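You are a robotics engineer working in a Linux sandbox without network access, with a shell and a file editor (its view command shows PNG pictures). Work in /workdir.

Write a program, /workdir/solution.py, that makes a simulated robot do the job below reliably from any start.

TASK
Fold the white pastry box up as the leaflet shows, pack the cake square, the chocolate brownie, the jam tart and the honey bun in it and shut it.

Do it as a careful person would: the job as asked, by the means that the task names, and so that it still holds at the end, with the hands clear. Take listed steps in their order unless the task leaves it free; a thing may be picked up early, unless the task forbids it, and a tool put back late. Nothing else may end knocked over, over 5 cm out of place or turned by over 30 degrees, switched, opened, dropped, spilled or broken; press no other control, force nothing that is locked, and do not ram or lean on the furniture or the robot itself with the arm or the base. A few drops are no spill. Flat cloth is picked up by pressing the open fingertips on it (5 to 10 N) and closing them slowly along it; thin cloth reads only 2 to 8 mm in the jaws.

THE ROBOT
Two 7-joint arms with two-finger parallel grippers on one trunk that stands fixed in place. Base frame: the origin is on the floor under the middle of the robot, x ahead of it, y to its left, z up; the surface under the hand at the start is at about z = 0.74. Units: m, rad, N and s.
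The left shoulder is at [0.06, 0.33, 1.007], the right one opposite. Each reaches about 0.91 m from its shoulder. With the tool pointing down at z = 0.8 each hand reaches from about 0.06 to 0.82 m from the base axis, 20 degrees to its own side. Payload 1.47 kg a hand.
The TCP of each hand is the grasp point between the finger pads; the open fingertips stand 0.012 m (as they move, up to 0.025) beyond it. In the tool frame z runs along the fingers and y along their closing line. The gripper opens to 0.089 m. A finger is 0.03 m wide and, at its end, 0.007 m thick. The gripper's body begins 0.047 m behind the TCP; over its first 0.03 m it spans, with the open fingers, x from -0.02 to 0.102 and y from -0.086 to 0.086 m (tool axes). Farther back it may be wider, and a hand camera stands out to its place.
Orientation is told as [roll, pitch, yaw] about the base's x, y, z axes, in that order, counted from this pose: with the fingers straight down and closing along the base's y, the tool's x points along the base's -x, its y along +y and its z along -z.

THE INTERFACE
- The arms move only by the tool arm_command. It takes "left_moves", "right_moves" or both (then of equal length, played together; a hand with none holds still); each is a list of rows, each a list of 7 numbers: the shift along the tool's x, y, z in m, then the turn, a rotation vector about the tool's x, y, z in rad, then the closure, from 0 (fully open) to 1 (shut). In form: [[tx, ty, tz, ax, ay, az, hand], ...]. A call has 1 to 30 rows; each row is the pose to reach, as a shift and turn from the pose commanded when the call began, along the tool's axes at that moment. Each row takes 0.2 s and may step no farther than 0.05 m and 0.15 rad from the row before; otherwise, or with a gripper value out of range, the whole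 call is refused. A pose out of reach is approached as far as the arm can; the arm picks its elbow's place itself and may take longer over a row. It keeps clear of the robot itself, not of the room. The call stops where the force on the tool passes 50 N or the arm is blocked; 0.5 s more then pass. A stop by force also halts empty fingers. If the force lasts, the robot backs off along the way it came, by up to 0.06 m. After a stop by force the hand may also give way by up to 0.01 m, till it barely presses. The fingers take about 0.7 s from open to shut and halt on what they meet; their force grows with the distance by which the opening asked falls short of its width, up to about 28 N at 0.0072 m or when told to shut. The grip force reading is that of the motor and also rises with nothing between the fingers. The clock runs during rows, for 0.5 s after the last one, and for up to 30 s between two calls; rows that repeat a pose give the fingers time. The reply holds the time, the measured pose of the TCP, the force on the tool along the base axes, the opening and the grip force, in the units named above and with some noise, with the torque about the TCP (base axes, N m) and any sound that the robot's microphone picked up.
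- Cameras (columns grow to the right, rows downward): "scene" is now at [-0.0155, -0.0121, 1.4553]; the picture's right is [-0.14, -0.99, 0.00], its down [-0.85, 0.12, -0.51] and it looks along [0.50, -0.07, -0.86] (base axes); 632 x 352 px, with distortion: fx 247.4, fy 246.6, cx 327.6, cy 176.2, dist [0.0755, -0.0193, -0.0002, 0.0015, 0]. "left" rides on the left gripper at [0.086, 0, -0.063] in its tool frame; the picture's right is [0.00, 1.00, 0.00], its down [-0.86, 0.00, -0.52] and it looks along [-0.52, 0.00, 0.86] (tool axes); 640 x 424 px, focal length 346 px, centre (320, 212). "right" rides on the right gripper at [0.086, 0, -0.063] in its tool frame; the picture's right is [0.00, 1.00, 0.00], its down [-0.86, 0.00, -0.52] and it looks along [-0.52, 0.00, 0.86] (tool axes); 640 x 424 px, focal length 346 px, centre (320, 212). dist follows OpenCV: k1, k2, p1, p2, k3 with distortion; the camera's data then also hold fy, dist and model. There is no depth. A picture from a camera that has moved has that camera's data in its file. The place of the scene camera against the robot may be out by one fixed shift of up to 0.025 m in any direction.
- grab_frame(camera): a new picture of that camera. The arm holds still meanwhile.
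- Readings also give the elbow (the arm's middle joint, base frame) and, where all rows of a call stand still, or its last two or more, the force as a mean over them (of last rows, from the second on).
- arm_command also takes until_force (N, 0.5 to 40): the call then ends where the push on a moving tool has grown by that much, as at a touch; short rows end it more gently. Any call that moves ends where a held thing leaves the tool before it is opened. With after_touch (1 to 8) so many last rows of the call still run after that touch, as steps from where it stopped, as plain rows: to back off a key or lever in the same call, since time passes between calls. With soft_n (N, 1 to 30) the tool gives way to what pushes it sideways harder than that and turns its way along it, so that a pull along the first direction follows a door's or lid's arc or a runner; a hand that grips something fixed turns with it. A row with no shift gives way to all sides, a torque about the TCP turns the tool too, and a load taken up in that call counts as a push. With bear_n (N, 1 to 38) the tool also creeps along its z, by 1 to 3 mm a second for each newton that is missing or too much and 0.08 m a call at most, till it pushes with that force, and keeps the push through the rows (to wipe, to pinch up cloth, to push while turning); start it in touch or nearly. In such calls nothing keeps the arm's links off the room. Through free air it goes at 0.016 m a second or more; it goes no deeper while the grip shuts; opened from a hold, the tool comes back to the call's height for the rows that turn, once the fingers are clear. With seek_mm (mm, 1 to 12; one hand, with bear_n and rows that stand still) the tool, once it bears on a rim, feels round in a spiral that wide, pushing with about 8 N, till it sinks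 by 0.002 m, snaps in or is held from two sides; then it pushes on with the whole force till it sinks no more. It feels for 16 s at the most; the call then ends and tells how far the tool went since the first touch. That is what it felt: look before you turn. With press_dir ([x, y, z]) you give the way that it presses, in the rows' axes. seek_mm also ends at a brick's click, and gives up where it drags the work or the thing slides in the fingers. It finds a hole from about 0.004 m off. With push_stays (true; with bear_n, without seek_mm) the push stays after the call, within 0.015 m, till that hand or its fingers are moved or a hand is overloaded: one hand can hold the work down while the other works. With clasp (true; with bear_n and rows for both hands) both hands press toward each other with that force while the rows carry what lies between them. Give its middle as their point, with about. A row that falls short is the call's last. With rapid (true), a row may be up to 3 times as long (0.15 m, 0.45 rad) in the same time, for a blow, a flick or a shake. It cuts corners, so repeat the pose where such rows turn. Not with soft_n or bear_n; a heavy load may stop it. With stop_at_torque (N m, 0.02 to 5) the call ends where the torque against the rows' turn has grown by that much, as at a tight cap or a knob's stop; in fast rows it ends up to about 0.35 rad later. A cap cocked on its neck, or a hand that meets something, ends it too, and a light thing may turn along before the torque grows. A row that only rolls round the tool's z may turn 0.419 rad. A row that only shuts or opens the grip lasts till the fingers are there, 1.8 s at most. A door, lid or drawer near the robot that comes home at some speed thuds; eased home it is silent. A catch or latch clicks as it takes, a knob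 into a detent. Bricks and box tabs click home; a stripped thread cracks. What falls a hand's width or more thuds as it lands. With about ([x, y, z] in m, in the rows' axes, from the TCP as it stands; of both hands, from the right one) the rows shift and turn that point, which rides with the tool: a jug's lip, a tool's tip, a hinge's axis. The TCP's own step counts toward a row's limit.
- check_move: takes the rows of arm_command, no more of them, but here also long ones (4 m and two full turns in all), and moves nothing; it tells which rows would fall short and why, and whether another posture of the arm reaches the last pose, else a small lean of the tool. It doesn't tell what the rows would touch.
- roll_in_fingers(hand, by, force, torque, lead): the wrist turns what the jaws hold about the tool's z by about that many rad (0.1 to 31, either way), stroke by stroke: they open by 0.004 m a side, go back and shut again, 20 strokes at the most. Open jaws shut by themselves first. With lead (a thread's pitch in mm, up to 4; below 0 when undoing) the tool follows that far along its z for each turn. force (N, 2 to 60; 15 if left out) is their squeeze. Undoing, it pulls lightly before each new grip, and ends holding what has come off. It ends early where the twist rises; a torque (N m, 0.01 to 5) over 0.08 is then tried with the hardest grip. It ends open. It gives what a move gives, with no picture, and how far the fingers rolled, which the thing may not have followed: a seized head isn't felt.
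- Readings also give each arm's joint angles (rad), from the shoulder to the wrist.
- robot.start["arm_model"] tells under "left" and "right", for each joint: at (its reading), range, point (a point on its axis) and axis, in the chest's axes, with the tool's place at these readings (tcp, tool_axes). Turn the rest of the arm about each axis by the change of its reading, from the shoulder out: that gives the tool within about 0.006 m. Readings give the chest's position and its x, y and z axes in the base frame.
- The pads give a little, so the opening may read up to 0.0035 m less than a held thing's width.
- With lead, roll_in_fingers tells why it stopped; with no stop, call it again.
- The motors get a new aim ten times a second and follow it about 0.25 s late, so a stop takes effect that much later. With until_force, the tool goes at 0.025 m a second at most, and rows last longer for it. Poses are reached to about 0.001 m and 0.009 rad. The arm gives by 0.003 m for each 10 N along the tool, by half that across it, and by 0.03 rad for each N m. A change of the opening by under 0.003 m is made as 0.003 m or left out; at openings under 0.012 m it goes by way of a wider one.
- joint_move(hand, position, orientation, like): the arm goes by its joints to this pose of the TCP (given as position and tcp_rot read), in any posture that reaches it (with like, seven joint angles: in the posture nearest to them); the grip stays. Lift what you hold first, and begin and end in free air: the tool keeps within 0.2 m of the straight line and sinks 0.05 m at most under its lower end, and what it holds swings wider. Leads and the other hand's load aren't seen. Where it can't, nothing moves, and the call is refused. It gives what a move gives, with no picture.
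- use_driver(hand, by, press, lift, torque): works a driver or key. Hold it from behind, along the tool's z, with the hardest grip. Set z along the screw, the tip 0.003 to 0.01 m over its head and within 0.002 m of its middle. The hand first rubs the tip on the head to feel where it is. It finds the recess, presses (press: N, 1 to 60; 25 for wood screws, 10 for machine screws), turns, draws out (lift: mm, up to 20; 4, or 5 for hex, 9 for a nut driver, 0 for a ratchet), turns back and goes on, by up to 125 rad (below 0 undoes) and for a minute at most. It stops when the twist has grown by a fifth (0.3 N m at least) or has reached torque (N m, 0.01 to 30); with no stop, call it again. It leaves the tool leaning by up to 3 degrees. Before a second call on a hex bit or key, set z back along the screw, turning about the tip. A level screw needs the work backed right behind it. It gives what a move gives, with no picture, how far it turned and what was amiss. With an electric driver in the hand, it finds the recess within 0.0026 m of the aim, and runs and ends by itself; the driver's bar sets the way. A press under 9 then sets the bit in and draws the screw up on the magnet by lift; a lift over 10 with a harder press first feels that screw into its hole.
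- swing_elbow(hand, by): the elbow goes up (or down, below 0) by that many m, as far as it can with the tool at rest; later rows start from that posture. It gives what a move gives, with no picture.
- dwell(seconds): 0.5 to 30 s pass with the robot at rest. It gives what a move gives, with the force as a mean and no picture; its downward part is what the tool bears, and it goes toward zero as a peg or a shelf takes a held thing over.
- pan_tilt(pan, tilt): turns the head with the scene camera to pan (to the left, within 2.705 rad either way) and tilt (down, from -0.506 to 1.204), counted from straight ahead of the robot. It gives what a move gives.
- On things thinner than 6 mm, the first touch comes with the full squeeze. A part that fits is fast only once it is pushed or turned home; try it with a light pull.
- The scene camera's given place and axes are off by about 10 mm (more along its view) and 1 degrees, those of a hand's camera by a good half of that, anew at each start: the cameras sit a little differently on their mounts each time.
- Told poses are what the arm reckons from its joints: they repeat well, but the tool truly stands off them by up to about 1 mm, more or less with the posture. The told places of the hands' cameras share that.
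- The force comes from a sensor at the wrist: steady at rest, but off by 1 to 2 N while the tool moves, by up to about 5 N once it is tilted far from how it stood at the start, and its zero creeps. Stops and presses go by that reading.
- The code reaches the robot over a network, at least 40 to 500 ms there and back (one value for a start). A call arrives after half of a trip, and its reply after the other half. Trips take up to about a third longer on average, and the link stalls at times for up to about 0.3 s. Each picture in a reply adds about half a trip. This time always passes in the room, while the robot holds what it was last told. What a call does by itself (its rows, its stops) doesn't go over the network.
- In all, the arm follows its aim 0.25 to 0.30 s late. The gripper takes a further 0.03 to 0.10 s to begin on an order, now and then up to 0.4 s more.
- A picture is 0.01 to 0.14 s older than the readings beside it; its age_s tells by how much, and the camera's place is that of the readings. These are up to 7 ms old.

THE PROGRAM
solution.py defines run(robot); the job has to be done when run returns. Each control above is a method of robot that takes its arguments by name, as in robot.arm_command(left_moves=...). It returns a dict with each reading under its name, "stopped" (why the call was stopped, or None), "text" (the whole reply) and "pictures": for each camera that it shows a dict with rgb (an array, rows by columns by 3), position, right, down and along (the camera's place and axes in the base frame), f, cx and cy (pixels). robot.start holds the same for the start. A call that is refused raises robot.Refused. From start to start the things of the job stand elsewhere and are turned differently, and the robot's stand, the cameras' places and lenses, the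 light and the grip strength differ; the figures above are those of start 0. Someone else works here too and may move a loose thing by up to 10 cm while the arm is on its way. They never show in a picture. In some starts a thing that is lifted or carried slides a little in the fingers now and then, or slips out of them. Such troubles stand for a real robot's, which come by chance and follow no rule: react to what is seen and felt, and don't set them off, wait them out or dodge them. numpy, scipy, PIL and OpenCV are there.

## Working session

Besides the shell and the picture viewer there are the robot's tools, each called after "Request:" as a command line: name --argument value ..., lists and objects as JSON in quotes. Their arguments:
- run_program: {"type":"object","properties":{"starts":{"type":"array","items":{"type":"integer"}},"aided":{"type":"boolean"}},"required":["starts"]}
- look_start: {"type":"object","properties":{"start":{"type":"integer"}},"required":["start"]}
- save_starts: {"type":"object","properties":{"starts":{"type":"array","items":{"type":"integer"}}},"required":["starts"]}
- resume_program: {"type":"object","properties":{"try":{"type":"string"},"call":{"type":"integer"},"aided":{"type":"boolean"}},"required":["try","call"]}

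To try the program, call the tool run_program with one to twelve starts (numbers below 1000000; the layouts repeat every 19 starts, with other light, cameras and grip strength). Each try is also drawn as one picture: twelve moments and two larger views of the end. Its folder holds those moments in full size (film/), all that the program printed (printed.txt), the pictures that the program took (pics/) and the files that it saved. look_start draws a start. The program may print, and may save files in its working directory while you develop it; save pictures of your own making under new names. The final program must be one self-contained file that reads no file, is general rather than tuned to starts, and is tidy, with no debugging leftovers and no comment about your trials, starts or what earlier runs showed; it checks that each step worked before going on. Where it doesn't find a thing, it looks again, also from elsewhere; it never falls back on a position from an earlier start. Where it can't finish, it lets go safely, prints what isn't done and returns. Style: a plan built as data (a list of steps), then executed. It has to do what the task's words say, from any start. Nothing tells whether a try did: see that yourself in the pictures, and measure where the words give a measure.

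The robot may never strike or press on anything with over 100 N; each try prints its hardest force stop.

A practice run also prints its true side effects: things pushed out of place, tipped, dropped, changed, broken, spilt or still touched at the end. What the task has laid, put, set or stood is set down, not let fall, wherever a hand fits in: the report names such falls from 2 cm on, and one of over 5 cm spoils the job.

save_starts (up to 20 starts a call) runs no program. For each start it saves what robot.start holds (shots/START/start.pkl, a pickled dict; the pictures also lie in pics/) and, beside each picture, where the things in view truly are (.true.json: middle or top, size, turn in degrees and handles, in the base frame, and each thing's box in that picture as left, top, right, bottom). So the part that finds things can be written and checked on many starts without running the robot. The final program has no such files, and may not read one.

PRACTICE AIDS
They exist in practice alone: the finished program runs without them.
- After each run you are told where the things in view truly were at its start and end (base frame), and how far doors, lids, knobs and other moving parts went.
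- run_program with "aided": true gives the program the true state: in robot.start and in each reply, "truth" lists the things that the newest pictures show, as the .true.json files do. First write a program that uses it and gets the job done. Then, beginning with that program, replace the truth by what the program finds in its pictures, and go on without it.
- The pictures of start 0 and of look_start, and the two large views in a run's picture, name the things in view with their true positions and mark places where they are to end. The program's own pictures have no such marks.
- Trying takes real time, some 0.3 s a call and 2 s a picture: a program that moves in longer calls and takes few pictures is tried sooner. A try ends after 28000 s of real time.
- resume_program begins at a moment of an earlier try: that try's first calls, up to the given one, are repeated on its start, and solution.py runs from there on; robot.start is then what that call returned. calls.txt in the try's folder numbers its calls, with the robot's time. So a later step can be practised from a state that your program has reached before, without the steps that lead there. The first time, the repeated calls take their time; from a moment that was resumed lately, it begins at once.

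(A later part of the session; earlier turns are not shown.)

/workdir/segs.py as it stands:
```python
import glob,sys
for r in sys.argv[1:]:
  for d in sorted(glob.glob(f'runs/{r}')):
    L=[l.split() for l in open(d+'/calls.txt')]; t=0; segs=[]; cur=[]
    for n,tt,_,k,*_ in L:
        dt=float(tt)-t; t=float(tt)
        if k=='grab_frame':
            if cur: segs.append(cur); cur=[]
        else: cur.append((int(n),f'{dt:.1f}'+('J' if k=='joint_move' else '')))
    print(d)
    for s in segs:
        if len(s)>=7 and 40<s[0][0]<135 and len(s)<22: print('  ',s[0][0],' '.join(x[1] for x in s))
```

View /workdir/v/a.png

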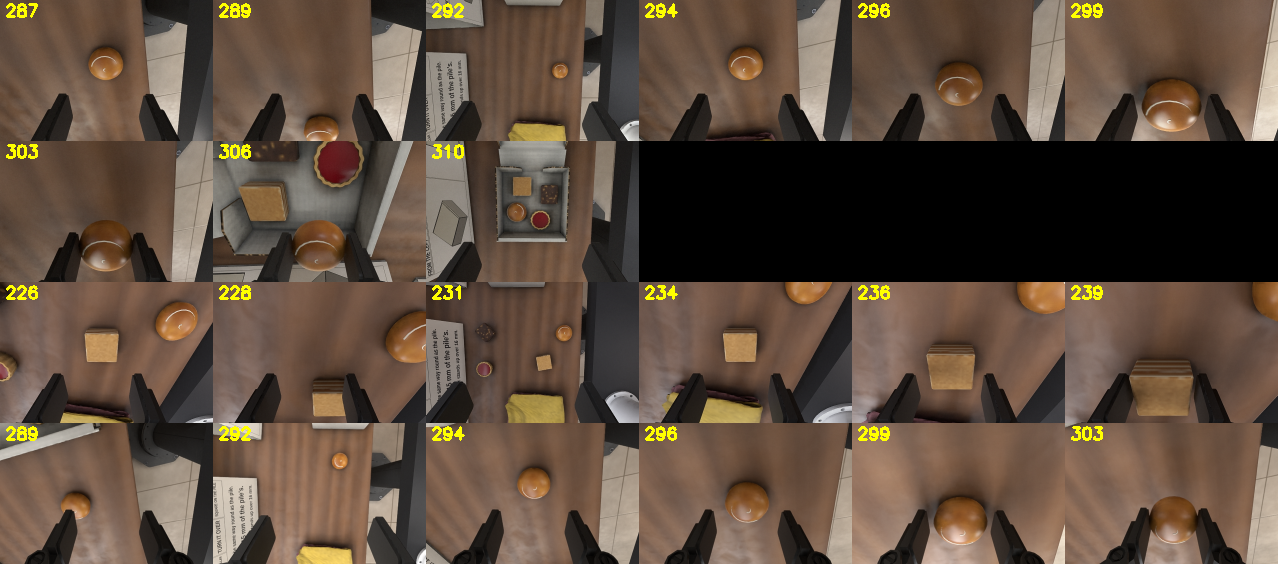

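```bash
cd /workdir && python segs.py 105_start175 105_start174 105_start173; sed -n 1,330p src/c_job.py
```

```text
runs/105_start175
   52 2.6 1.4 1.8 1.8 6.4 3.0 1.6 1.8
   62 2.2 1.6 1.8 2.2 3.8 3.2 2.4 1.4 2.3 2.9J
   74 2.0 1.6 1.8 1.7 3.9 3.2 3.0 1.4 1.4
   85 2.5 5.6 1.6 1.8 1.2 3.8 3.2 2.4 1.4 5.7
   97 2.5 5.6 1.6 1.8 2.1 3.8 3.3 2.2 1.4 6.4
   117 4.4 5.7 1.6 1.9 5.0 1.8 1.6 2.2 2.8 3.8 6.5
   130 6.5 1.2 2.6 1.8 1.4 3.2 1.6 2.3 1.0 2.2 2.3 1.0J 6.0
runs/105_start174
   47 2.1 2.0 1.7 1.8 3.9 2.2 3.3 3.5 4.4 1.8
   59 3.4 1.5 1.7 1.8 6.5 2.9 1.4 2.5 1.8J
   70 2.3 2.5 1.8 3.1 4.7 3.3 2.4 1.5 2.0
   81 2.6 1.8 1.9 1.7 3.8 3.3 2.3 1.4 1.7
   92 2.6 5.7 1.6 1.9 1.3 3.8 3.3 2.3 1.4 5.8
   104 2.5 5.7 1.6 1.9 1.3 4.6 3.3 3.1 1.5 5.6
   124 3.7 6.6 1.7 1.8 5.3 1.9 1.4 2.3 2.9 3.8 6.5
runs/105_start173
   50 2.1 1.6 1.8 2.2 4.0 3.2 2.3 1.4 2.8
   61 2.2 1.6 1.8 2.4 4.6 3.3 2.1 1.4 2.2
   72 3.2 6.4 1.6 1.9 1.2 4.5 3.2 2.2 1.4 6.2
   84 2.6 5.6 1.6 1.8 1.2 3.8 3.2 2.2 1.4 5.6
   104 4.4 5.7 1.6 1.8 5.0 1.8 1.4 2.2 2.8 4.2 5.6

# ------------------------------------------------------------------------ what the robot knows

def slanted(hand, lean=0, out=X, slant=25):
    """Fingers down and closing along X, camera on top; the body slants to the hand's own side and leans toward `out`."""
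    own = OWN_SIDE[hand] * Y
    return axes(-cos(slant) * (cos(lean) * UP + sin(lean) * out) - sin(slant) * own, -own)


def crosswise(lean=0, camera=X):
    """Fingers down and closing along Y; the body leans toward the front wall's side."""
    return axes(-cos(lean) * UP - sin(lean) * Y, camera)


def viewpoint(frame, p, R, distance):
    """The pose from which a hand's camera looks at p."""
    eye = CAMERA + distance * np.array([-0.5185, 0, 0.855])
    return Pose(frame.at(p - R @ eye), frame.R @ R, OPEN)


LID_ANGLES = [{"back wall": wall, "lid": lid, "flap": 86 if wall + lid > 170 else 64}
              for wall in range(24, 92, 4) for lid in range(0, 96, 4)]


class Job:
    """The robot, and all that it has seen so far."""

    def __init__(self, robot):
        self.robot, self.arms = robot, Arms(robot)
        self.state = {panel.name: 0.0 for panel in PANELS[1:]}
        self.edge = self.leaflet = None
        self.places = {}

    @property
    def box(self):
        return Frame(self.state["x"], self.state["y"], self.state["yaw"])

    def outlines(self, but=None):
        return [self.places[pastry.name].at(pastry.corners) for pastry in PASTRIES if pastry is not but]

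    def tray_place(self, x, y):
        """A place for the tray at x, and as near to y as the pastries on the table allow."""
        lane = abs(x - self.box.x) / 2 + 95
        in_the_way = [outline for outline in self.outlines() if np.abs(outline[:, 0] - (x + self.box.x) / 2).min() < lane]
        return Frame(x, min([y] + [outline[:, 1].min() - 140 for outline in in_the_way]), 0)

    def view(self, camera):
        picture = self.robot.grab_frame(camera=camera)["pictures"][camera]
        return View(camera, picture, [self.arms.pose(hand) for hand in HANDS])

    def look(self, **viewpoints):
        """Pictures of the hands' cameras, from as near to these poses as the arms reach."""
        with suppress(OutOfReach):
            self.arms.travel(**viewpoints)
        return [self.view(hand) for hand in viewpoints]

    def look_down(self, shift=(0, 0), higher=0):
        """Pictures from above: the left hand's of the tray, the right hand's of its back and the lid."""
        over = Frame(max(self.box.x + shift[0], 330), self.box.y + shift[1], 0)
        lid_top = max(0, 212 * sin(self.state["back wall"]))
        self.arms.travel(left=viewpoint(over, (0, 70, 0), slanted("left"), 300 + higher),
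                         right=viewpoint(over, (10, -140, 0), slanted("right"), 300 + higher + min(lid_top, 110)))
        for hand in HANDS:
            self.arms.unwind(hand)
        return [self.view(hand) for hand in HANDS]

    def measure(self, folds=()):
        """Finds the box and all its folds anew; those named may have fallen far short of their angles."""
        for shift, higher in (((0, 0), 0), ((30, 30), 50), ((-20, -30), 90)):
            with suppress(Failed, self.robot.Refused):
                if self.fit(self.look_down(shift, higher), folds):
                    return
            self.arms.recover()
        raise Failed("the box is not to be made out")

    def angles_short_of(self, name):
        return [{name: angle} for angle in np.arange(-4, self.state[name] + 22, 4.0)]

    def fit(self, views, folds):
        leeway = {panel.name: 8 if panel.name in folds else 3 for panel in PANELS[1:]}
        leeway.update(x=6, y=6, yaw=3)
        best = (0, None)
        for spread, yaw_spread, pitch in ((16, 4, 4), (126, 27, 9)):
            state = search_place(views[0], self.state, (spread, spread), yaw_spread, pitch)
            state = refine(views, state, {name: leeway[name] for name in ("x", "y", "yaw")}, (8, 4))
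            for _ in range(2 if folds else 1):
                for choices in [LID_ANGLES] if "lid" in folds else [self.angles_short_of(name) for name in folds]:
                    state = search_folds(views, state, choices)
                state = refine(views, state, leeway)
            found, expected = support(views, state)
            best = max(best, (found / max(expected, 100), state), key=lambda b: b[0])
            if best[0] > 0.7:
                break
        if best[0] > 0.5:
            self.state = best[1]
        return best[0] > 0.5


# ------------------------------------------------------------------------------ getting ready

def find_blank(job):
    """Finds the blank roughly, with the head's camera."""
    job.state.update(x=420.0, y=-150.0, yaw=0.0)
    for attempt in range(3):
        view = job.view("scene")
        state = search_place(view, job.state, (190, 260), 45, 10)
        state = refine([view], state, {"x": 20, "y": 20, "yaw": 5, ("scene", "along"): 25}, (4, 3, 2))
        found, expected = support([view], state)
        if found > 0.5 * max(expected, 200):
            job.state = state
            return
        job.arms.travel(left=Pose((400, 300, 330), upright(0), OPEN), right=Pose((330, -480, 400), upright(0), OPEN))
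        job.robot.pan_tilt(pan=-0.35 * attempt, tilt=1.0)
    raise Failed("no blank is in sight")


def survey(job):
    """Looks at the blank from three sides, which tells how the hands' cameras sit, and at the table round it."""
    find_blank(job)
    x = np.clip(job.box.x - 30, 340, 440)
    within_left_reach = np.interp(x, (340, 440), (-280, -205))
    over, views = Frame(x, max(job.box.y, within_left_reach), 0), []
    for yaw in (270, 180, 90):
        views += job.look(**{hand: viewpoint(over, (0, y, 0), slanted(hand) if yaw == 90 else upright(OWN_SIDE[hand] * yaw), 330)
                             for hand, y in (("left", 60), ("right", -170))})
    leeway = {(hand, part): 0.7 if i < 3 else 6 for hand in HANDS for i, part in enumerate(MOUNT)}
    state = search_place(views[-2], job.state, (126, 126), 18, 9)
    state = refine(views, state, {"x": 10, "y": 10, "yaw": 3, **leeway}, (18, 14, 10, 7, 5, 3, 3, 2))
    if min(found / max(expected, 50) for found, expected in (support([view], state) for view in views)) < 0.55:
        raise Failed("the pictures of the blank do not agree")
    job.state, box = state, Frame(state["x"], state["y"], 0)
    beside = job.look(left=viewpoint(over, (20, 300, 0), slanted("left"), 400))
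    job.edge, seen = find_wood_edge(views + beside, state, np.arange(170, box.x - 60), box.y + np.arange(-420, 440, 8), True)
    if seen < 25:
        raise Failed("the table's front edge is not in sight")
    leaflet, seen = find_wood_edge(views[4:], state, box.x + np.arange(110, 330), box.y + np.arange(-200, 100, 8), False)
    job.leaflet = leaflet if seen > 60 else Frame(job.edge.x + 300, box.y, 0)


def list_pastries(job, wanted=PASTRIES):
    """Looks over the table beside the box until these pastries are found."""
    missing = list(wanted)
    for x, y, distance in ((170, 300, 400), (120, 420, 400), (300, 380, 400), (280, 200, 400), (120, 180, 340), (150, 20, 400),
                           (240, 280, 320), (100, 330, 320)):
        view, = job.look(left=viewpoint(ROOM, (job.edge.x + x, job.box.y + y, 0), slanted("left"), distance))
        for pastry in list(missing):
            place = find_pastry(view, job.state, pastry, np.arange(job.edge.x + 10, 720, 2), np.arange(-450, 480, 2))
            if place:
                job.places[pastry.name] = place
                missing.remove(pastry)
        if not missing:
            return
    raise Failed("not in sight: " + ", ".join(pastry.name for pastry in missing))


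OVERHANG = 15


def way_to(start, goal, t):
    """The blank's place on its way; it moves sideways first, which takes it away from the pastries."""
    sideways = 1 - (1 - t) ** 3 if goal.y < start.y else t
    return Frame(start.x + t * (goal.x - start.x), start.y + sideways * (goal.y - start.y),
                 start.yaw + t * (goal.yaw - start.yaw))


def folding_place(job):
    """At the table's edge, and as far to the right as it takes to keep the flaps off the pastries."""
    def room(frame, margin):
        return min(apart(frame.at(part), outline) for outline in job.outlines()
                   for part in (block(384, 160), block(284 + 2 * margin, 262 + 2 * margin)))

    def merit(y):
        goal = Frame(*job.edge.at((131 - OVERHANG, y - job.edge.y, 0))[:2], job.edge.yaw)
        on_the_way = min(room(way_to(job.box, goal, t), 0) for t in np.linspace(0.2, 1, 9))
        return min(room(goal, 15), on_the_way + 5, 16) - 0.01 * abs(y - liked), goal

    liked = np.clip(job.box.y, -220, -60)
    return max(map(merit, np.arange(liked, max(liked - 150, -295), -5)), key=lambda m: m[0])[1]


def drag_to_edge(job):
    """Slides the blank under two fingertips till its near side stands out over the table's edge."""
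    goal, arms, spots, lead = folding_place(job), job.arms, np.array([(35, 60, 0), (35, -220, 0)]), 1.35

    def tips(*stops):
        return {hand: [frame.tip(spot + z * UP, slanted(hand, slant=3)) for frame, z in stops] for hand, spot in zip(HANDS, spots)}

    job.measure()
    for _ in range(6):
        start = job.box
        off = goal.local(start.origin)
        if abs(off[0]) < 3.2 and abs(off[1]) < 10 and abs(start.yaw - goal.yaw) < 1.8:
            return
        beyond = Frame(*(start.origin + lead * (goal.origin - start.origin))[:2], start.yaw + lead * (goal.yaw - start.yaw))
        frames = [way_to(start, beyond, t) for t in np.linspace(0, 1, 6)]
        arms.travel(**{hand: path[0] for hand, path in tips((start, 100)).items()})
        arms.move(**tips((start, 30), (start, 12), (start, 7)))
        arms.move(step=20, options={"bear_n": 6}, **tips(*((frame, 7) for frame in [start] * 5 + frames + [beyond] * 2)))
        arms.move(**tips((beyond, 20), (beyond, 100)))
        job.state.update(x=goal.x, y=goal.y, yaw=goal.yaw)
        job.measure()
        asked, made = (frame.at(spots) - start.at(spots) for frame in (beyond, job.box))
        lead = 1 / np.clip((asked * made).sum() / (asked * asked).sum(), 0.33, 0.8)
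    raise Failed("the blank does not come to the table's edge")


# ----------------------------------------------------------------------------- sides and ears

FRONT_HINGE = np.array([0, 86.6, CARD / 2])
BACK_HINGE = np.array([0, -86.5, CARD / 2])
END = {"far": X, "near": -X}
STEEP = axes(-cos(3) * UP + sin(3) * Y, -Y)


def hold_down(job, hand, xy, R, force=20):
    """Pins the card to the table with shut fingertips, till the hand is moved again."""
    job.arms.travel(**{hand: job.box.tip((*xy, 100), R, low=True)})
    job.arms.move(**{hand: [job.box.tip((*xy, z), R, low=True) for z in (20, 6)]})
    job.arms.bear(hand, force)


def stand_by(job, hand):
    job.arms.travel(**{hand: job.box.tip((30, 260, 170) if hand == "left" else (60, -230, 200), slanted(hand))})


def check_pinch(job, hand, what):
    if not LEAST_PINCH < job.arms.gap(hand) < 16:
        raise Failed(what + " is not between the fingers")


def raise_near_side(job):
    """Lifts the overhanging edge against the pinned far side, which creases that one, then bends the near side over."""
    box, arms = job.box, job.arms

    def under(angle, bite, lean=12, gap=80, depth=11):
        R = slanted("left", lean, -X)
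        edge = np.array([81.5, 30, 0]) + (212.5 - bite) * (sin(angle) * UP - cos(angle) * X)
        return box.tip(edge + depth * (sin(lean) * X - cos(lean) * UP), R, gap, pad=-X)

    def pinch(angle, lean, r=22, gap=3, ask=0):
        hinge = np.array([83.5, 30, CARD / 2]) + 163 * (sin(angle) * UP - cos(angle) * X)
        return job.box.tip(hinge + r * (cos(lean) * UP - sin(lean) * X), slanted("left", lean, -X), gap, ask)

    arms.travel(left=under(0, -6).raised(100))
    hold_down(job, "right", (106, -25), slanted("right", 14))
    arms.move(left=[under(0, -6).raised(20), under(0, -6), under(0, -6), under(0, 0), under(0, 4), under(0, 5), under(8, 6),
                    under(16, 7, gap=70), under(25, 8, gap=60), under(35, 8, gap=50), under(45, 8, 15, 40),
                    under(55, 7, 18, 30, 14), under(63, 5, 22, 24, 22)])
    arms.move(left=[pinch(63, 24, gap=12, ask=12)] + [pinch(63, 24)] * 3)
    check_pinch(job, "left", "the near side")
    pin = arms.aim["right"]
    arms.move(left=[pinch(*a) for a in ((50, 20), (38, 15), (25, 10), (12, 5), (0, 0), (0, -10))],
              right=[pin.raised(z) for z in (1, 6, 24, 66, 106)] + [pin.shifted(box.R @ (-16, -165, 136))])
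    arms.take_up("right")
    arms.move(left=[pinch(0, -48)] * 8)
    clear_of_right_arm = np.interp(box.y, (-280, -230), (348, 320))
    job.state["x"] += max(0, min(clear_of_right_arm - box.x, -job.leaflet.local(box.origin)[0] - 190))
    arms.move(left=[pinch(0, 10)] * 2 + [pinch(0, 10, r, gap, gap) for r, gap in ((22, 30), (22, 40), (22, 40), (100, 40))])


def raise_far_side(job):
    """Hooks the side's raised edge and sweeps it well past upright, as it springs back by half."""
    box, arms = job.box, job.arms
    first = np.clip(job.state["far side"], 16, 24)
    depth, slope = 49.5 * sin(first) - 8, np.interp(job.leaflet.local(box.origin)[0], (-215, -182), (30, 18))

    def outside(angle, r):
        return (81.5, -25, CARD / 2) + r * (cos(angle) * X + sin(angle) * UP) + CARD / 2 * (sin(angle) * X - cos(angle) * UP)

    def hook(angle, bite, lean=slope, gap=50):
        R = slanted("right", lean)
        return box.tip(outside(angle, 49.5 - bite) - depth * (sin(lean) * X + cos(lean) * UP), R, gap, pad=X)

    def face(angle, gap=28):
        return box.tip(outside(angle, 41.5), slanted("right"), gap, pad=X, low=True)

    lift = [hook(first, 4), hook(38, 4, gap=45), hook(52, 4, slope - 4, 40), hook(66, 4, 11, 35), hook(80, 4, 5, 30)]
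    over = [face(angle) for angle in np.linspace(100, 152, 5)]
    ready = box.tip((138, -25, 9), slanted("right", slope - 10), 56, pad=X)
    arms.travel(right=ready.raised(80))
    hold_down(job, "left", (-48, 50), slanted("left"))
    arms.move(step=20, right=[ready.raised(20), ready, ready, hook(first, -4)] + lift + over + over[-1:] * 8)
    arms.move(step=20, right=over[::-1] + [face(75, 35), face(75, 35).raised(70)])
    arms.ease_off("left")


def fold_ear(job, end, way, hand):
    """Pushes an ear round with shut fingers, then squeezes it flat on its side so that it stays square."""
    box, arms, R, sx, z = job.box, job.arms, slanted(hand), END[end][0], 25
    shaft = (50 - z) / -R[2, 2]
    outline = np.array([R @ (15 * a, b * half, -back) for a in (-1, 1) for b in (-1, 1)
                        for back, half in ((0, 4), (shaft, 11))])[:, :2]
    lead = -(outline[:, 1] * way).min()

    def push(angle, off=0):
        along, normal = np.array([-sx * sin(angle), way * cos(angle)]), np.array([sx * cos(angle), way * sin(angle)])
        depth = outline @ normal
        touch = np.average(outline, axis=0, weights=np.exp((depth.min() - depth) / 2))
        p = np.array([85 * sx, 83.2 * way]) + (38 - touch @ along) * along + (CARD / 2 + off - depth.min()) * normal
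        return box.tip((*p, z), R)

    def astride(x, beyond, gap, ask=None):
        return box.tip((sx * x, way * (83.2 + beyond + lead), z), R, gap, ask)

    ready = push(10, 14 + 49 * cos(job.state[end + " side"]))
    arms.travel(**{hand: ready.raised(60)})
    arms.move(step=20, **{hand: [ready] + [push(angle) for angle in np.linspace(10, 115, 7)]
                          + [astride(50, 15, 0), astride(52, 42, 0)]})
    arms.move(step=20, **{hand: [astride(68, 42, 30)] + [astride(85, 42, 58)] * 2
                          + [astride(85, -28, 58), astride(84, -33, 40), astride(83, -36, 20)] + [astride(82, -36, 6, 0)] * 3})
    arms.move(step=30, **{hand: [astride(84, -33, 40)] + [astride(85, -28, 58)] * 2
                          + [astride(85, 20, 58), astride(85, 20, 58).raised(60)]})


def fold_near_back_ear(job):
    hold_down(job, "right", (45, -235), slanted("right"))
    fold_ear(job, "near", -1, "left")
    job.arms.ease_off("right")


def fold_far_back_ear(job):
    hold_down(job, "left", (0, 55 if job.state["front wall"] < 10 else 35), slanted("left"))
    fold_ear(job, "far", -1, "right")
    job.arms.ease_off("left")


def fold_front_ear(job, end):
    job.arms.travel(left=job.box.tip((100 * END[end][0], 170, 110), slanted("left")))
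    hold_down(job, "right", (0, -62), STEEP)
    fold_ear(job, end, 1, "left")
```

Request:
run_program --starts '[181,182,183,184,185,186,206]'

```text
start 181: the program ran to its end; ended at 630 s after 326 calls; force stops 1, the hardest at 50 N; side effects: none; picture: runs/106_start181/film.png
truly, at the start (base frame, m): white pastry box middle [0.362, -0.235, 0.741], turned 162.0 degrees; cake square middle [0.329, 0.038, 0.752], turned 21.0 degrees; white pastry box inside top [0.362, -0.237, 0.743], turned 162.0 degrees; chocolate brownie middle [0.521, 0.03, 0.751], turned 54.0 degrees; jam tart middle [0.416, 0.196, 0.75], turned 36.0 degrees; honey bun middle [0.244, 0.023, 0.752], turned 168.0 degrees; box leaflet middle [0.656, -0.318, 0.873], turned -91.0 degrees; white pastry box left side middle [0.463, -0.267, 0.741], turned to 0.0 degrees (shut 90.0, open 0.0); white pastry box left back ear middle [0.43, -0.373, 0.741], turned to 0.0 degrees (shut 90.0, open 0.0); white pastry box left front ear middle [0.497, -0.16, 0.741], turned to -0.0 degrees (shut 90.0, open 0.0); white pastry box left lid wing middle [0.387, -0.474, 0.741], turned to 0.0 degrees (shut 90.0, open 0.0); white pastry box back wall middle [0.329, -0.341, 0.741], turned to -0.0 degrees (shut 90.0, open 0.0); white pastry box front wall middle [0.396, -0.129, 0.741], turned to -0.0 degrees (shut 90.0, open 0.0); white pastry box wall top middle [0.404, -0.102, 0.741], turned to -0.0 degrees (shut 90.0, open 0.0); white pastry box lid middle [0.296, -0.442, 0.741], turned to 0.0 degrees (shut 90.0, open 0.0); white pastry box inner wall middle [0.413, -0.076, 0.741], turned to 0.0 degrees (shut 90.0, open 0.0)
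truly, at the end (base frame, m): white pastry box inside top [0.42, 0.004, 0.743], turned 180.0 degrees; white pastry box wall top middle [0.42, 0.089, 0.791], turned to 88.0 degrees (shut 90.0, open 0.0); white pastry box lid middle [0.42, -0.001, 0.789], turned to 92.5 degrees (shut 90.0, open 0.0); white pastry box lid flap middle [0.42, 0.081, 0.768], turned to 87.3 degrees (shut 90.0, open 0.0); white pastry box inner wall middle [0.42, 0.086, 0.767], turned to 91.2 degrees (shut 90.0, open 0.0); white pastry box front wall middle [0.42, 0.093, 0.766], turned to 89.4 degrees (shut 90.0, open 0.0); white pastry box right lid wing middle [0.343, 0.003, 0.77], turned to 91.1 degrees (shut 90.0, open 0.0); white pastry box left lid wing middle [0.496, 0.002, 0.77], turned to 90.8 degrees (shut 90.0, open 0.0); white pastry box right side middle [0.338, 0.006, 0.766], turned to 89.3 degrees (shut 90.0, open 0.0); white pastry box left side middle [0.501, 0.005, 0.766], turned to 89.7 degrees (shut 90.0, open 0.0); white pastry box back wall middle [0.419, -0.082, 0.766], turned to 88.2 degrees (shut 90.0, open 0.0); box leaflet middle [0.656, -0.318, 0.873], turned -91.0 degrees; t-shirt leaflet middle [0.689, 0.25, 0.873], turned -90.0 degrees; folded yellow t-shirt middle [0.36, 0.351, 0.77], turned -89.0 degrees; folded pink t-shirt middle [0.366, 0.356, 0.75], turned -91.0 degrees
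truly, parts that move: white pastry box left side turns from 90 (shut) to 0 (open) degrees: 0 at the start, 0 to 141.8 on the way, 89.7 at the end; white pastry box left back ear turns from 90 (shut) to 0 (open) degrees: 0 at the start, -15 to 172 on the way, 89.6 at the end; white pastry box left front ear turns from 90 (shut) to 0 (open) degrees: -0 at the start, -15.1 to 172 on the way, 89.6 at the end; white pastry box left lid wing turns from 90 (shut) to 0 (open) degrees: 0 at the start, 0 to 172 on the way, 90.8 at the end; white pastry box back wall turns from 90 (shut) to 0 (open) degrees: -0 at the start, -0 to 91.4 on the way, 88.2 at the end; white pastry box front wall turns from 90 (shut) to 0 (open) degrees: -0 at the start, -0 to 93.3 on the way, 89.4 at the end; white pastry box wall top turns from 90 (shut) to 0 (open) degrees: -0 at the start, -0 to 98.2 on the way, 88 at the end; white pastry box lid turns from 90 (shut) to 0 (open) degrees: 0 at the start, -2.1 to 92.5 on the way, 92.5 at the end

start 182: the program ran to its end; ended at 615 s after 318 calls; force stops 1, the hardest at 50 N; side effects: none; picture: runs/106_start182/film.png
truly, at the start (base frame, m): white pastry box middle [0.396, -0.164, 0.741], turned -164.0 degrees; cake square middle [0.322, 0.124, 0.752], turned -53.0 degrees; white pastry box inside top [0.396, -0.166, 0.743], turned -164.0 degrees; chocolate brownie middle [0.42, 0.122, 0.751], turned 170.0 degrees; jam tart middle [0.401, 0.259, 0.75], turned 97.0 degrees; honey bun middle [0.523, 0.231, 0.752], turned -24.0 degrees; white pastry box left front ear middle [0.467, -0.027, 0.741], turned to -0.0 degrees (shut 90.0, open 0.0); white pastry box left side middle [0.498, -0.135, 0.741],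 turned to 0.0 degrees (shut 90.0, open 0.0); white pastry box front wall middle [0.365, -0.057, 0.741], turned to -0.0 degrees (shut 90.0, open 0.0); white pastry box wall top middle [0.358, -0.031, 0.741], turned to -0.0 degrees (shut 90.0, open 0.0); white pastry box inner wall middle [0.35, -0.004, 0.741], turned to 0.0 degrees (shut 90.0, open 0.0); box leaflet middle [0.691, -0.098, 0.873], turned -88.0 degrees; white pastry box left back ear middle [0.528, -0.242, 0.741], turned to 0.0 degrees (shut 90.0, open 0.0); white pastry box right front ear middle [0.263, -0.085, 0.741], turned to -0.0 degrees (shut 90.0, open 0.0); white pastry box back wall middle [0.426, -0.271, 0.741], turned to -0.0 degrees (shut 90.0, open 0.0); white pastry box right side middle [0.294, -0.193, 0.741], turned to 0.0 degrees (shut 90.0, open 0.0)
truly, at the end (base frame, m): white pastry box inside top [0.42, 0.005, 0.743], turned -180.0 degrees; white pastry box wall top middle [0.42, 0.09, 0.79], turned to 90.6 degrees (shut 90.0, open 0.0); white pastry box lid middle [0.42, -0.001, 0.79], turned to 93.1 degrees (shut 90.0, open 0.0); white pastry box lid flap middle [0.42, 0.082, 0.769], turned to 86.5 degrees (shut 90.0, open 0.0); white pastry box inner wall middle [0.42, 0.086, 0.766], turned to 88.5 degrees (shut 90.0, open 0.0); white pastry box front wall middle [0.42, 0.093, 0.766], turned to 89.4 degrees (shut 90.0, open 0.0); white pastry box right lid wing middle [0.344, 0.002, 0.77], turned to 91.1 degrees (shut 90.0, open 0.0); white pastry box left lid wing middle [0.497, 0.003, 0.771], turned to 91.1 degrees (shut 90.0, open 0.0); white pastry box right side middle [0.339, 0.006, 0.766], turned to 91.1 degrees (shut 90.0, open 0.0); white pastry box left side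 middle [0.502, 0.007, 0.766], turned to 90.0 degrees (shut 90.0, open 0.0); white pastry box back wall middle [0.421, -0.081, 0.766], turned to 87.5 degrees (shut 90.0, open 0.0); box leaflet middle [0.691, -0.098, 0.873], turned -88.0 degrees
truly, parts that move: white pastry box left front ear turns from 90 (shut) to 0 (open) degrees: -0 at the start, -10.9 to 172 on the way, 89.6 at the end; white pastry box left side turns from 90 (shut) to 0 (open) degrees: 0 at the start, 0 to 139.8 on the way, 90 at the end; white pastry box front wall turns from 90 (shut) to 0 (open) degrees: -0 at the start, -0 to 92.4 on the way, 89.4 at the end; white pastry box wall top turns from 90 (shut) to 0 (open) degrees: -0 at the start, -0 to 98.5 on the way, 90.6 at the end; white pastry box inner wall turns from 90 (shut) to 0 (open) degrees: 0 at the start, 0 to 110.1 on the way, 88.5 at the end; white pastry box left back ear turns from 90 (shut) to 0 (open) degrees: 0 at the start, -10.9 to 172 on the way, 89.8 at the end; white pastry box right front ear turns from 90 (shut) to 0 (open) degrees: -0 at the start, -3.7 to 172 on the way, 89.6 at the end; white pastry box back wall turns from 90 (shut) to 0 (open) degrees: -0 at the start, -1.2 to 91.3 on the way, 87.5 at the end

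start 183: the program ran to its end; ended at 615 s after 294 calls; force stops 0; side effects: none; picture: runs/106_start183/film.png
truly, at the start (base frame, m): white pastry box middle [0.462, -0.034, 0.741], turned 163.0 degrees; cake square middle [0.33, 0.224, 0.752], turned -114.0 degrees; white pastry box inside top [0.462, -0.036, 0.743], turned 163.0 degrees; chocolate brownie middle [0.415, 0.213, 0.751], turned 86.0 degrees; jam tart middle [0.379, 0.335, 0.75], turned 45.0 degrees; honey bun middle [0.562, 0.239, 0.752], turned 19.0 degrees; white pastry box back wall middle [0.429, -0.141, 0.741], turned to -0.0 degrees (shut 90.0, open 0.0); white pastry box left side middle [0.564, -0.066, 0.741], turned to 0.0 degrees (shut 90.0, open 0.0); white pastry box right side middle [0.361, -0.003, 0.741], turned to 0.0 degrees (shut 90.0, open 0.0); white pastry box left back ear middle [0.53, -0.172, 0.741], turned to 0.0 degrees (shut 90.0, open 0.0); white pastry box front wall middle [0.496, 0.072, 0.741], turned to -0.0 degrees (shut 90.0, open 0.0); white pastry box right back ear middle [0.328, -0.108, 0.741], turned to 0.0 degrees (shut 90.0, open 0.0); folded yellow t-shirt middle [0.41, 0.501, 0.77], turned -89.0 degrees; white pastry box wall top middle [0.504, 0.098, 0.741], turned to -0.0 degrees (shut 90.0, open 0.0); white pastry box left front ear middle [0.597, 0.041, 0.741], turned to -0.0 degrees (shut 90.0, open 0.0); white pastry box right front ear middle [0.395, 0.105, 0.741], turned to -0.0 degrees (shut 90.0, open 0.0)
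truly, at the end (base frame, m): white pastry box inside top [0.421, 0.002, 0.743], turned -179.0 degrees; white pastry box lid middle [0.421, -0.003, 0.789], turned to 93.2 degrees (shut 90.0, open 0.0); white pastry box wall top middle [0.42, 0.087, 0.791], turned to 89.8 degrees (shut 90.0, open 0.0); white pastry box lid flap middle [0.42, 0.079, 0.768], turned to 86.5 degrees (shut 90.0, open 0.0); white pastry box inner wall middle [0.42, 0.083, 0.766], turned to 89.4 degrees (shut 90.0, open 0.0); white pastry box front wall middle [0.42, 0.091, 0.766], turned to 89.4 degrees (shut 90.0, open 0.0); white pastry box left lid wing middle [0.497, 0.0, 0.77], turned to 91.1 degrees (shut 90.0, open 0.0); white pastry box right lid wing middle [0.344, -0.001, 0.77], turned to 91.5 degrees (shut 90.0, open 0.0); white pastry box left side middle [0.502, 0.005, 0.766], turned to 89.9 degrees (shut 90.0, open 0.0); white pastry box right side middle [0.34, 0.003, 0.766], turned to 91.0 degrees (shut 90.0, open 0.0); white pastry box back wall middle [0.422, -0.084, 0.766], turned to 87.5 degrees (shut 90.0, open 0.0); box leaflet middle [0.718, -0.09, 0.873], turned -92.0 degrees
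truly, parts that move: white pastry box back wall turns from 90 (shut) to 0 (open) degrees: -0 at the start, -0 to 91.4 on the way, 87.5 at the end; white pastry box left side turns from 90 (shut) to 0 (open) degrees: 0 at the start, 0 to 140.7 on the way, 89.9 at the end; white pastry box right side turns from 90 (shut) to 0 (open) degrees: 0 at the start, 0 to 137.5 on the way, 91 at the end; white pastry box left back ear turns from 90 (shut) to 0 (open) degrees: 0 at the start, -12.8 to 172 on the way, 89.4 at the end; white pastry box front wall turns from 90 (shut) to 0 (open) degrees: -0 at the start, -0 to 92.6 on the way, 89.4 at the end; white pastry box right back ear turns from 90 (shut) to 0 (open) degrees: 0 at the start, -5 to 172 on the way, 89.5 at the end; white pastry box wall top turns from 90 (shut) to 0 (open) degrees: -0 at the start, -0 to 98.5 on the way, 89.8 at the end; white pastry box left front ear turns from 90 (shut) to 0 (open) degrees: -0 at the start, -12.8 to 172 on the way, 89.6 at the end

start 184: the program ran to its end; ended at 580 s after 289 calls; force stops 0; side effects: none; picture: runs/106_start184/film.png
truly, at the start (base frame, m): white pastry box middle [0.417, -0.251, 0.741], turned -178.0 degrees; cake square middle [0.499, 0.161, 0.752], turned -12.0 degrees; white pastry box inside top [0.417, -0.253, 0.743], turned -178.0 degrees; chocolate brownie middle [0.464, 0.018, 0.751], turned -94.0 degrees; jam tart middle [0.304, 0.17, 0.75], turned -27.0 degrees; honey bun middle [0.336, 0.024, 0.752], turned -60.0 degrees; white pastry box right side middle [0.31, -0.255, 0.741], turned to 0.0 degrees (shut 90.0, open 0.0); white pastry box front wall middle [0.413, -0.14, 0.741], turned to -0.0 degrees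 (shut 90.0, open 0.0); white pastry box back wall middle [0.42, -0.363, 0.741], turned to -0.0 degrees (shut 90.0, open 0.0); white pastry box left side middle [0.523, -0.248, 0.741], turned to 0.0 degrees (shut 90.0, open 0.0); white pastry box wall top middle [0.412, -0.112, 0.741], turned to -0.0 degrees (shut 90.0, open 0.0); white pastry box right front ear middle [0.307, -0.143, 0.741], turned to -0.0 degrees (shut 90.0, open 0.0); white pastry box inner wall middle [0.411, -0.085, 0.741], turned to 0.0 degrees (shut 90.0, open 0.0); white pastry box right back ear middle [0.315, -0.366, 0.741], turned to 0.0 degrees (shut 90.0, open 0.0); box leaflet middle [0.669, -0.305, 0.873], turned -92.0 degrees; white pastry box left front ear middle [0.519, -0.135, 0.741], turned to -0.0 degrees (shut 90.0, open 0.0)
truly, at the end (base frame, m): white pastry box inside top [0.42, 0.001, 0.743], turned -180.0 degrees; white pastry box lid middle [0.42, -0.005, 0.79], turned to 93.1 degrees (shut 90.0, open 0.0); white pastry box wall top middle [0.42, 0.086, 0.79], turned to 90.7 degrees (shut 90.0, open 0.0); white pastry box lid flap middle [0.42, 0.077, 0.769], turned to 86.5 degrees (shut 90.0, open 0.0); white pastry box inner wall middle [0.42, 0.082, 0.766], turned to 88.5 degrees (shut 90.0, open 0.0); white pastry box front wall middle [0.42, 0.089, 0.766], turned to 89.4 degrees (shut 90.0, open 0.0); white pastry box left lid wing middle [0.497, -0.002, 0.771], turned to 90.6 degrees (shut 90.0, open 0.0); white pastry box right lid wing middle [0.344, -0.002, 0.771], turned to 91.0 degrees (shut 90.0, open 0.0); white pastry box left side middle [0.502, 0.003, 0.766], turned to 90.0 degrees (shut 90.0, open 0.0); white pastry box right side middle [0.339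, 0.002, 0.766], turned to 91.0 degrees (shut 90.0, open 0.0); white pastry box back wall middle [0.421, -0.085, 0.766], turned to 87.5 degrees (shut 90.0, open 0.0); box leaflet middle [0.669, -0.305, 0.873], turned -92.0 degrees; t-shirt leaflet middle [0.689, 0.25, 0.873], turned -90.0 degrees; folded yellow t-shirt middle [0.36, 0.351, 0.77], turned -89.0 degrees; folded pink t-shirt middle [0.366, 0.357, 0.75], turned -91.0 degrees
truly, parts that move: white pastry box right side turns from 90 (shut) to 0 (open) degrees: 0 at the start, 0 to 137.3 on the way, 91 at the end; white pastry box front wall turns from 90 (shut) to 0 (open) degrees: -0 at the start, -0 to 93.1 on the way, 89.4 at the end; white pastry box back wall turns from 90 (shut) to 0 (open) degrees: -0 at the start, -0 to 91.4 on the way, 87.5 at the end; white pastry box left side turns from 90 (shut) to 0 (open) degrees: 0 at the start, 0 to 140.8 on the way, 90 at the end; white pastry box wall top turns from 90 (shut) to 0 (open) degrees: -0 at the start, -0 to 98.2 on the way, 90.7 at the end; white pastry box right front ear turns from 90 (shut) to 0 (open) degrees: -0 at the start, -3.6 to 172 on the way, 89.6 at the end; white pastry box inner wall turns from 90 (shut) to 0 (open) degrees: 0 at the start, 0 to 110.2 on the way, 88.5 at the end; white pastry box right back ear turns from 90 (shut) to 0 (open) degrees: 0 at the start, -5.2 to 172 on the way, 89.5 at the end

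start 185: the program ran to its end; ended at 716 s after 287 calls; force stops 0; side effects: none; picture: runs/106_start185/film.png
truly, at the start (base frame, m): white pastry box middle [0.403, -0.146, 0.741], turned 165.0 degrees; cake square middle [0.357, 0.108, 0.752], turned 103.0 degrees; white pastry box inside top [0.402, -0.148, 0.743], turned 165.0 degrees; chocolate brownie middle [0.491, 0.095, 0.751], turned 15.0 degrees; jam tart middle [0.515, 0.294, 0.75], turned 136.0 degrees; honey bun middle [0.312, 0.217, 0.752], turned -139.0 degrees; folded yellow t-shirt middle [0.41, 0.451, 0.77], turned -89.0 degrees; white pastry box front wall middle [0.431, -0.039, 0.741], turned to -0.0 degrees (shut 90.0, open 0.0); white pastry box wall top middle [0.438, -0.012, 0.741], turned to -0.0 degrees (shut 90.0, open 0.0); white pastry box left front ear middle [0.534, -0.064, 0.741], turned to -0.0 degrees (shut 90.0, open 0.0); folded pink t-shirt middle [0.416, 0.457, 0.75], turned -91.0 degrees; white pastry box left side middle [0.505, -0.173, 0.741], turned to 0.0 degrees (shut 90.0, open 0.0); white pastry box inner wall middle [0.445, 0.015, 0.741], turned to 0.0 degrees (shut 90.0, open 0.0); box leaflet middle [0.697, -0.157, 0.873], turned -86.0 degrees; white pastry box right front ear middle [0.328, -0.011, 0.741], turned to -0.0 degrees (shut 90.0, open 0.0); white pastry box right side middle [0.3, -0.12, 0.741], turned to 0.0 degrees (shut 90.0, open 0.0)
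truly, at the end (base frame, m): white pastry box inside top [0.42, 0.003, 0.743], turned -180.0 degrees; white pastry box wall top middle [0.42, 0.088, 0.791], turned to 90.2 degrees (shut 90.0, open 0.0); white pastry box lid middle [0.421, -0.002, 0.79], turned to 93.1 degrees (shut 90.0, open 0.0); white pastry box lid flap middle [0.42, 0.08, 0.769], turned to 86.5 degrees (shut 90.0, open 0.0); white pastry box inner wall middle [0.42, 0.085, 0.766], turned to 89.0 degrees (shut 90.0, open 0.0); white pastry box front wall middle [0.42, 0.092, 0.766], turned to 89.4 degrees (shut 90.0, open 0.0); white pastry box right lid wing middle [0.344, 0.0, 0.771], turned to 92.8 degrees (shut 90.0, open 0.0); white pastry box left lid wing middle [0.497, 0.001, 0.771], turned to 92.6 degrees (shut 90.0, open 0.0); white pastry box right side middle [0.34, 0.004, 0.766], turned to 91.2 degrees (shut 90.0, open 0.0); white pastry box left side middle [0.502, 0.005, 0.766], turned to 90.3 degrees (shut 90.0, open 0.0); white pastry box back wall middle [0.421, -0.083, 0.766], turned to 87.5 degrees (shut 90.0, open 0.0); box leaflet middle [0.697, -0.157, 0.873], turned -86.0 degrees
truly, parts that move: white pastry box front wall turns from 90 (shut) to 0 (open) degrees: -0 at the start, -0 to 92.5 on the way, 89.4 at the end; white pastry box wall top turns from 90 (shut) to 0 (open) degrees: -0 at the start, -0 to 98.6 on the way, 90.2 at the end; white pastry box left front ear turns from 90 (shut) to 0 (open) degrees: -0 at the start, -11.8 to 172 on the way, 89.6 at the end; white pastry box left side turns from 90 (shut) to 0 (open) degrees: 0 at the start, 0 to 140.2 on the way, 90.3 at the end; white pastry box inner wall turns from 90 (shut) to 0 (open) degrees: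 0 at the start, 0 to 110.4 on the way, 89 at the end; white pastry box right front ear turns from 90 (shut) to 0 (open) degrees: -0 at the start, -3.4 to 172 on the way, 89.6 at the end; white pastry box right side turns from 90 (shut) to 0 (open) degrees: 0 at the start, 0 to 137.1 on the way, 91.2 at the end; white pastry box lid turns from 90 (shut) to 0 (open) degrees: 0 at the start, -1.9 to 93.1 on the way, 93.1 at the end

start 186: the program ran to its end; ended at 604 s after 283 calls; force stops 0; side effects: none; picture: runs/106_start186/film.png
truly, at the start (base frame, m): white pastry box middle [0.503, -0.2, 0.741], turned 171.0 degrees; cake square middle [0.406, 0.163, 0.752], turned -89.0 degrees; white pastry box inside top [0.502, -0.202, 0.743], turned 171.0 degrees; chocolate brownie middle [0.362, 0.029, 0.751], turned -60.0 degrees; jam tart middle [0.579, 0.178, 0.75], turned -169.0 degrees; honey bun middle [0.487, 0.113, 0.752], turned 32.0 degrees; white pastry box front wall middle [0.521, -0.09, 0.741], turned to -0.0 degrees (shut 90.0, open 0.0); white pastry box wall top middle [0.525, -0.063, 0.741], turned to -0.0 degrees (shut 90.0, open 0.0); white pastry box right side middle [0.398, -0.183, 0.741], turned to 0.0 degrees (shut 90.0, open 0.0); white pastry box right front ear middle [0.416, -0.072, 0.741], turned to -0.0 degrees (shut 90.0, open 0.0); white pastry box inner wall middle [0.53, -0.036, 0.741], turned to 0.0 degrees (shut 90.0, open 0.0); white pastry box left side middle [0.607, -0.217, 0.741], turned to 0.0 degrees (shut 90.0, open 0.0); white pastry box left front ear middle [0.625, -0.106, 0.741], turned to -0.0 degrees (shut 90.0, open 0.0); white pastry box back wall middle [0.484, -0.31, 0.741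], turned to -0.0 degrees (shut 90.0, open 0.0); white pastry box right back ear middle [0.38, -0.292, 0.741], turned to 0.0 degrees (shut 90.0, open 0.0); folded yellow t-shirt middle [0.46, 0.351, 0.77], turned -89.0 degrees
truly, at the end (base frame, m): white pastry box inside top [0.421, 0.002, 0.743], turned 180.0 degrees; white pastry box wall top middle [0.421, 0.087, 0.791], turned to 87.4 degrees (shut 90.0, open 0.0); white pastry box lid middle [0.421, -0.004, 0.79], turned to 93.0 degrees (shut 90.0, open 0.0); white pastry box lid flap middle [0.421, 0.079, 0.769], turned to 86.7 degrees (shut 90.0, open 0.0); white pastry box inner wall middle [0.421, 0.083, 0.767], turned to 91.8 degrees (shut 90.0, open 0.0); white pastry box front wall middle [0.421, 0.09, 0.766], turned to 89.4 degrees (shut 90.0, open 0.0); white pastry box right lid wing middle [0.344, 0.0, 0.771], turned to 91.5 degrees (shut 90.0, open 0.0); white pastry box left lid wing middle [0.497, -0.001, 0.771], turned to 91.4 degrees (shut 90.0, open 0.0); white pastry box right side middle [0.34, 0.004, 0.766], turned to 91.4 degrees (shut 90.0, open 0.0); white pastry box left side middle [0.502, 0.003, 0.766], turned to 90.7 degrees (shut 90.0, open 0.0); white pastry box back wall middle [0.421, -0.084, 0.766], turned to 87.4 degrees (shut 90.0, open 0.0); folded yellow t-shirt middle [0.46, 0.351, 0.77], turned -89.0 degrees; folded pink t-shirt middle [0.466, 0.357, 0.75], turned -91.0 degrees; box leaflet middle [0.762, -0.315, 0.873], turned -90.0 degrees; t-shirt leaflet middle [0.789, 0.25, 0.873], turned -90.0 degrees
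truly, parts that move: white pastry box front wall turns from 90 (shut) to 0 (open) degrees: -0 at the start, -0 to 94.2 on the way, 89.4 at the end; white pastry box wall top turns from 90 (shut) to 0 (open) degrees: -0 at the start, -0 to 97.4 on the way, 87.4 at the end; white pastry box right side turns from 90 (shut) to 0 (open) degrees: 0 at the start, 0 to 137.2 on the way, 91.4 at the end; white pastry box right front ear turns from 90 (shut) to 0 (open) degrees: -0 at the start, -3.5 to 172 on the way, 89.6 at the end; white pastry box inner wall turns from 90 (shut) to 0 (open) degrees: 0 at the start, 0 to 110.3 on the way, 91.8 at the end; white pastry box left side turns from 90 (shut) to 0 (open) degrees: 0 at the start, 0 to 140.4 on the way, 90.7 at the end; white pastry box left front ear turns from 90 (shut) to 0 (open) degrees: -0 at the start, -12.1 to 172 on the way, 89.6 at the end; white pastry box back wall turns from 90 (shut) to 0 (open) degrees: -0 at the start, -0 to 90.8 on the way, 87.4 at the end

start 206: the program ran to its end; ended at 610 s after 299 calls; force stops 1, the hardest at 50 N; side effects: none; picture: runs/106_start206/film.png
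truly, at the start (base frame, m): white pastry box middle [0.382, -0.308, 0.741], turned -179.0 degrees; cake square middle [0.516, -0.019, 0.752], turned -152.0 degrees; white pastry box inside top [0.382, -0.309, 0.743], turned -179.0 degrees; chocolate brownie middle [0.312, 0.067, 0.751], turned 11.0 degrees; jam tart middle [0.401, -0.049, 0.75], turned 17.0 degrees; honey bun middle [0.344, 0.178, 0.752], turned 13.0 degrees; white pastry box front wall middle [0.379, -0.196, 0.741], turned to -0.0 degrees (shut 90.0, open 0.0); white pastry box wall top middle [0.378, -0.168, 0.741], turned to -0.0 degrees (shut 90.0, open 0.0); white pastry box left front ear middle [0.485, -0.193, 0.741], turned to -0.0 degrees (shut 90.0, open 0.0); white pastry box inner wall middle [0.378, -0.141, 0.741], turned to 0.0 degrees (shut 90.0, open 0.0); white pastry box left side middle [0.488, -0.305, 0.741], turned to 0.0 degrees (shut 90.0, open 0.0); white pastry box right front ear middle [0.273, -0.198, 0.741], turned to -0.0 degrees (shut 90.0, open 0.0); box leaflet middle [0.636, -0.354, 0.873], turned -87.0 degrees; white pastry box right side middle [0.276, -0.31, 0.741], turned to 0.0 degrees (shut 90.0, open 0.0); white pastry box back wall middle [0.385, -0.419, 0.741], turned to -0.0 degrees (shut 90.0, open 0.0); white pastry box left back ear middle [0.49, -0.416, 0.741], turned to 0.0 degrees (shut 90.0, open 0.0)
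truly, at the end (base frame, m): white pastry box inside top [0.38, 0.003, 0.743], turned 180.0 degrees; white pastry box wall top middle [0.38, 0.088, 0.791], turned to 89.9 degrees (shut 90.0, open 0.0); white pastry box lid middle [0.38, -0.003, 0.79], turned to 93.2 degrees (shut 90.0, open 0.0); white pastry box lid flap middle [0.38, 0.08, 0.769], turned to 86.5 degrees (shut 90.0, open 0.0); white pastry box inner wall middle [0.38, 0.084, 0.766], turned to 89.3 degrees (shut 90.0, open 0.0); white pastry box front wall middle [0.38, 0.091, 0.766], turned to 89.4 degrees (shut 90.0, open 0.0); white pastry box right lid wing middle [0.304, 0.0, 0.771], turned to 91.3 degrees (shut 90.0, open 0.0); white pastry box left lid wing middle [0.457, 0.0, 0.771], turned to 91.1 degrees (shut 90.0, open 0.0); white pastry box right side middle [0.299, 0.005, 0.766], turned to 91.1 degrees (shut 90.0, open 0.0); white pastry box left side middle [0.462, 0.004, 0.766], turned to 90.3 degrees (shut 90.0, open 0.0); white pastry box back wall middle [0.38, -0.083, 0.766], turned to 87.5 degrees (shut 90.0, open 0.0); folded yellow t-shirt middle [0.36, 0.351, 0.77], turned -89.0 degrees; folded pink t-shirt middle [0.366, 0.357, 0.75], turned -91.0 degrees; box leaflet middle [0.636, -0.354, 0.873], turned -87.0 degrees; t-shirt leaflet middle [0.689, 0.25, 0.873], turned -90.0 degrees
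truly, parts that move: white pastry box front wall turns from 90 (shut) to 0 (open) degrees: -0 at the start, -0 to 93.4 on the way, 89.4 at the end; white pastry box wall top turns from 90 (shut) to 0 (open) degrees: -0 at the start, -0 to 97.6 on the way, 89.9 at the end; white pastry box left front ear turns from 90 (shut) to 0 (open) degrees: -0 at the start, -15 to 172 on the way, 89.6 at the end; white pastry box inner wall turns from 90 (shut) to 0 (open) degrees: 0 at the start, 0 to 110.3 on the way, 89.3 at the end; white pastry box left side turns from 90 (shut) to 0 (open) degrees: 0 at the start, 0 to 141.8 on the way, 90.3 at the end; white pastry box right front ear turns from 90 (shut) to 0 (open) degrees: -0 at the start, -3 to 172 on the way, 89.6 at the end; white pastry box right side turns from 90 (shut) to 0 (open) degrees: 0 at the start, 0 to 136.8 on the way, 91.1 at the end; white pastry box back wall turns from 90 (shut) to 0 (open) degrees: -0 at the start, -0 to 91.3 on the way, 87.5 at the end
```

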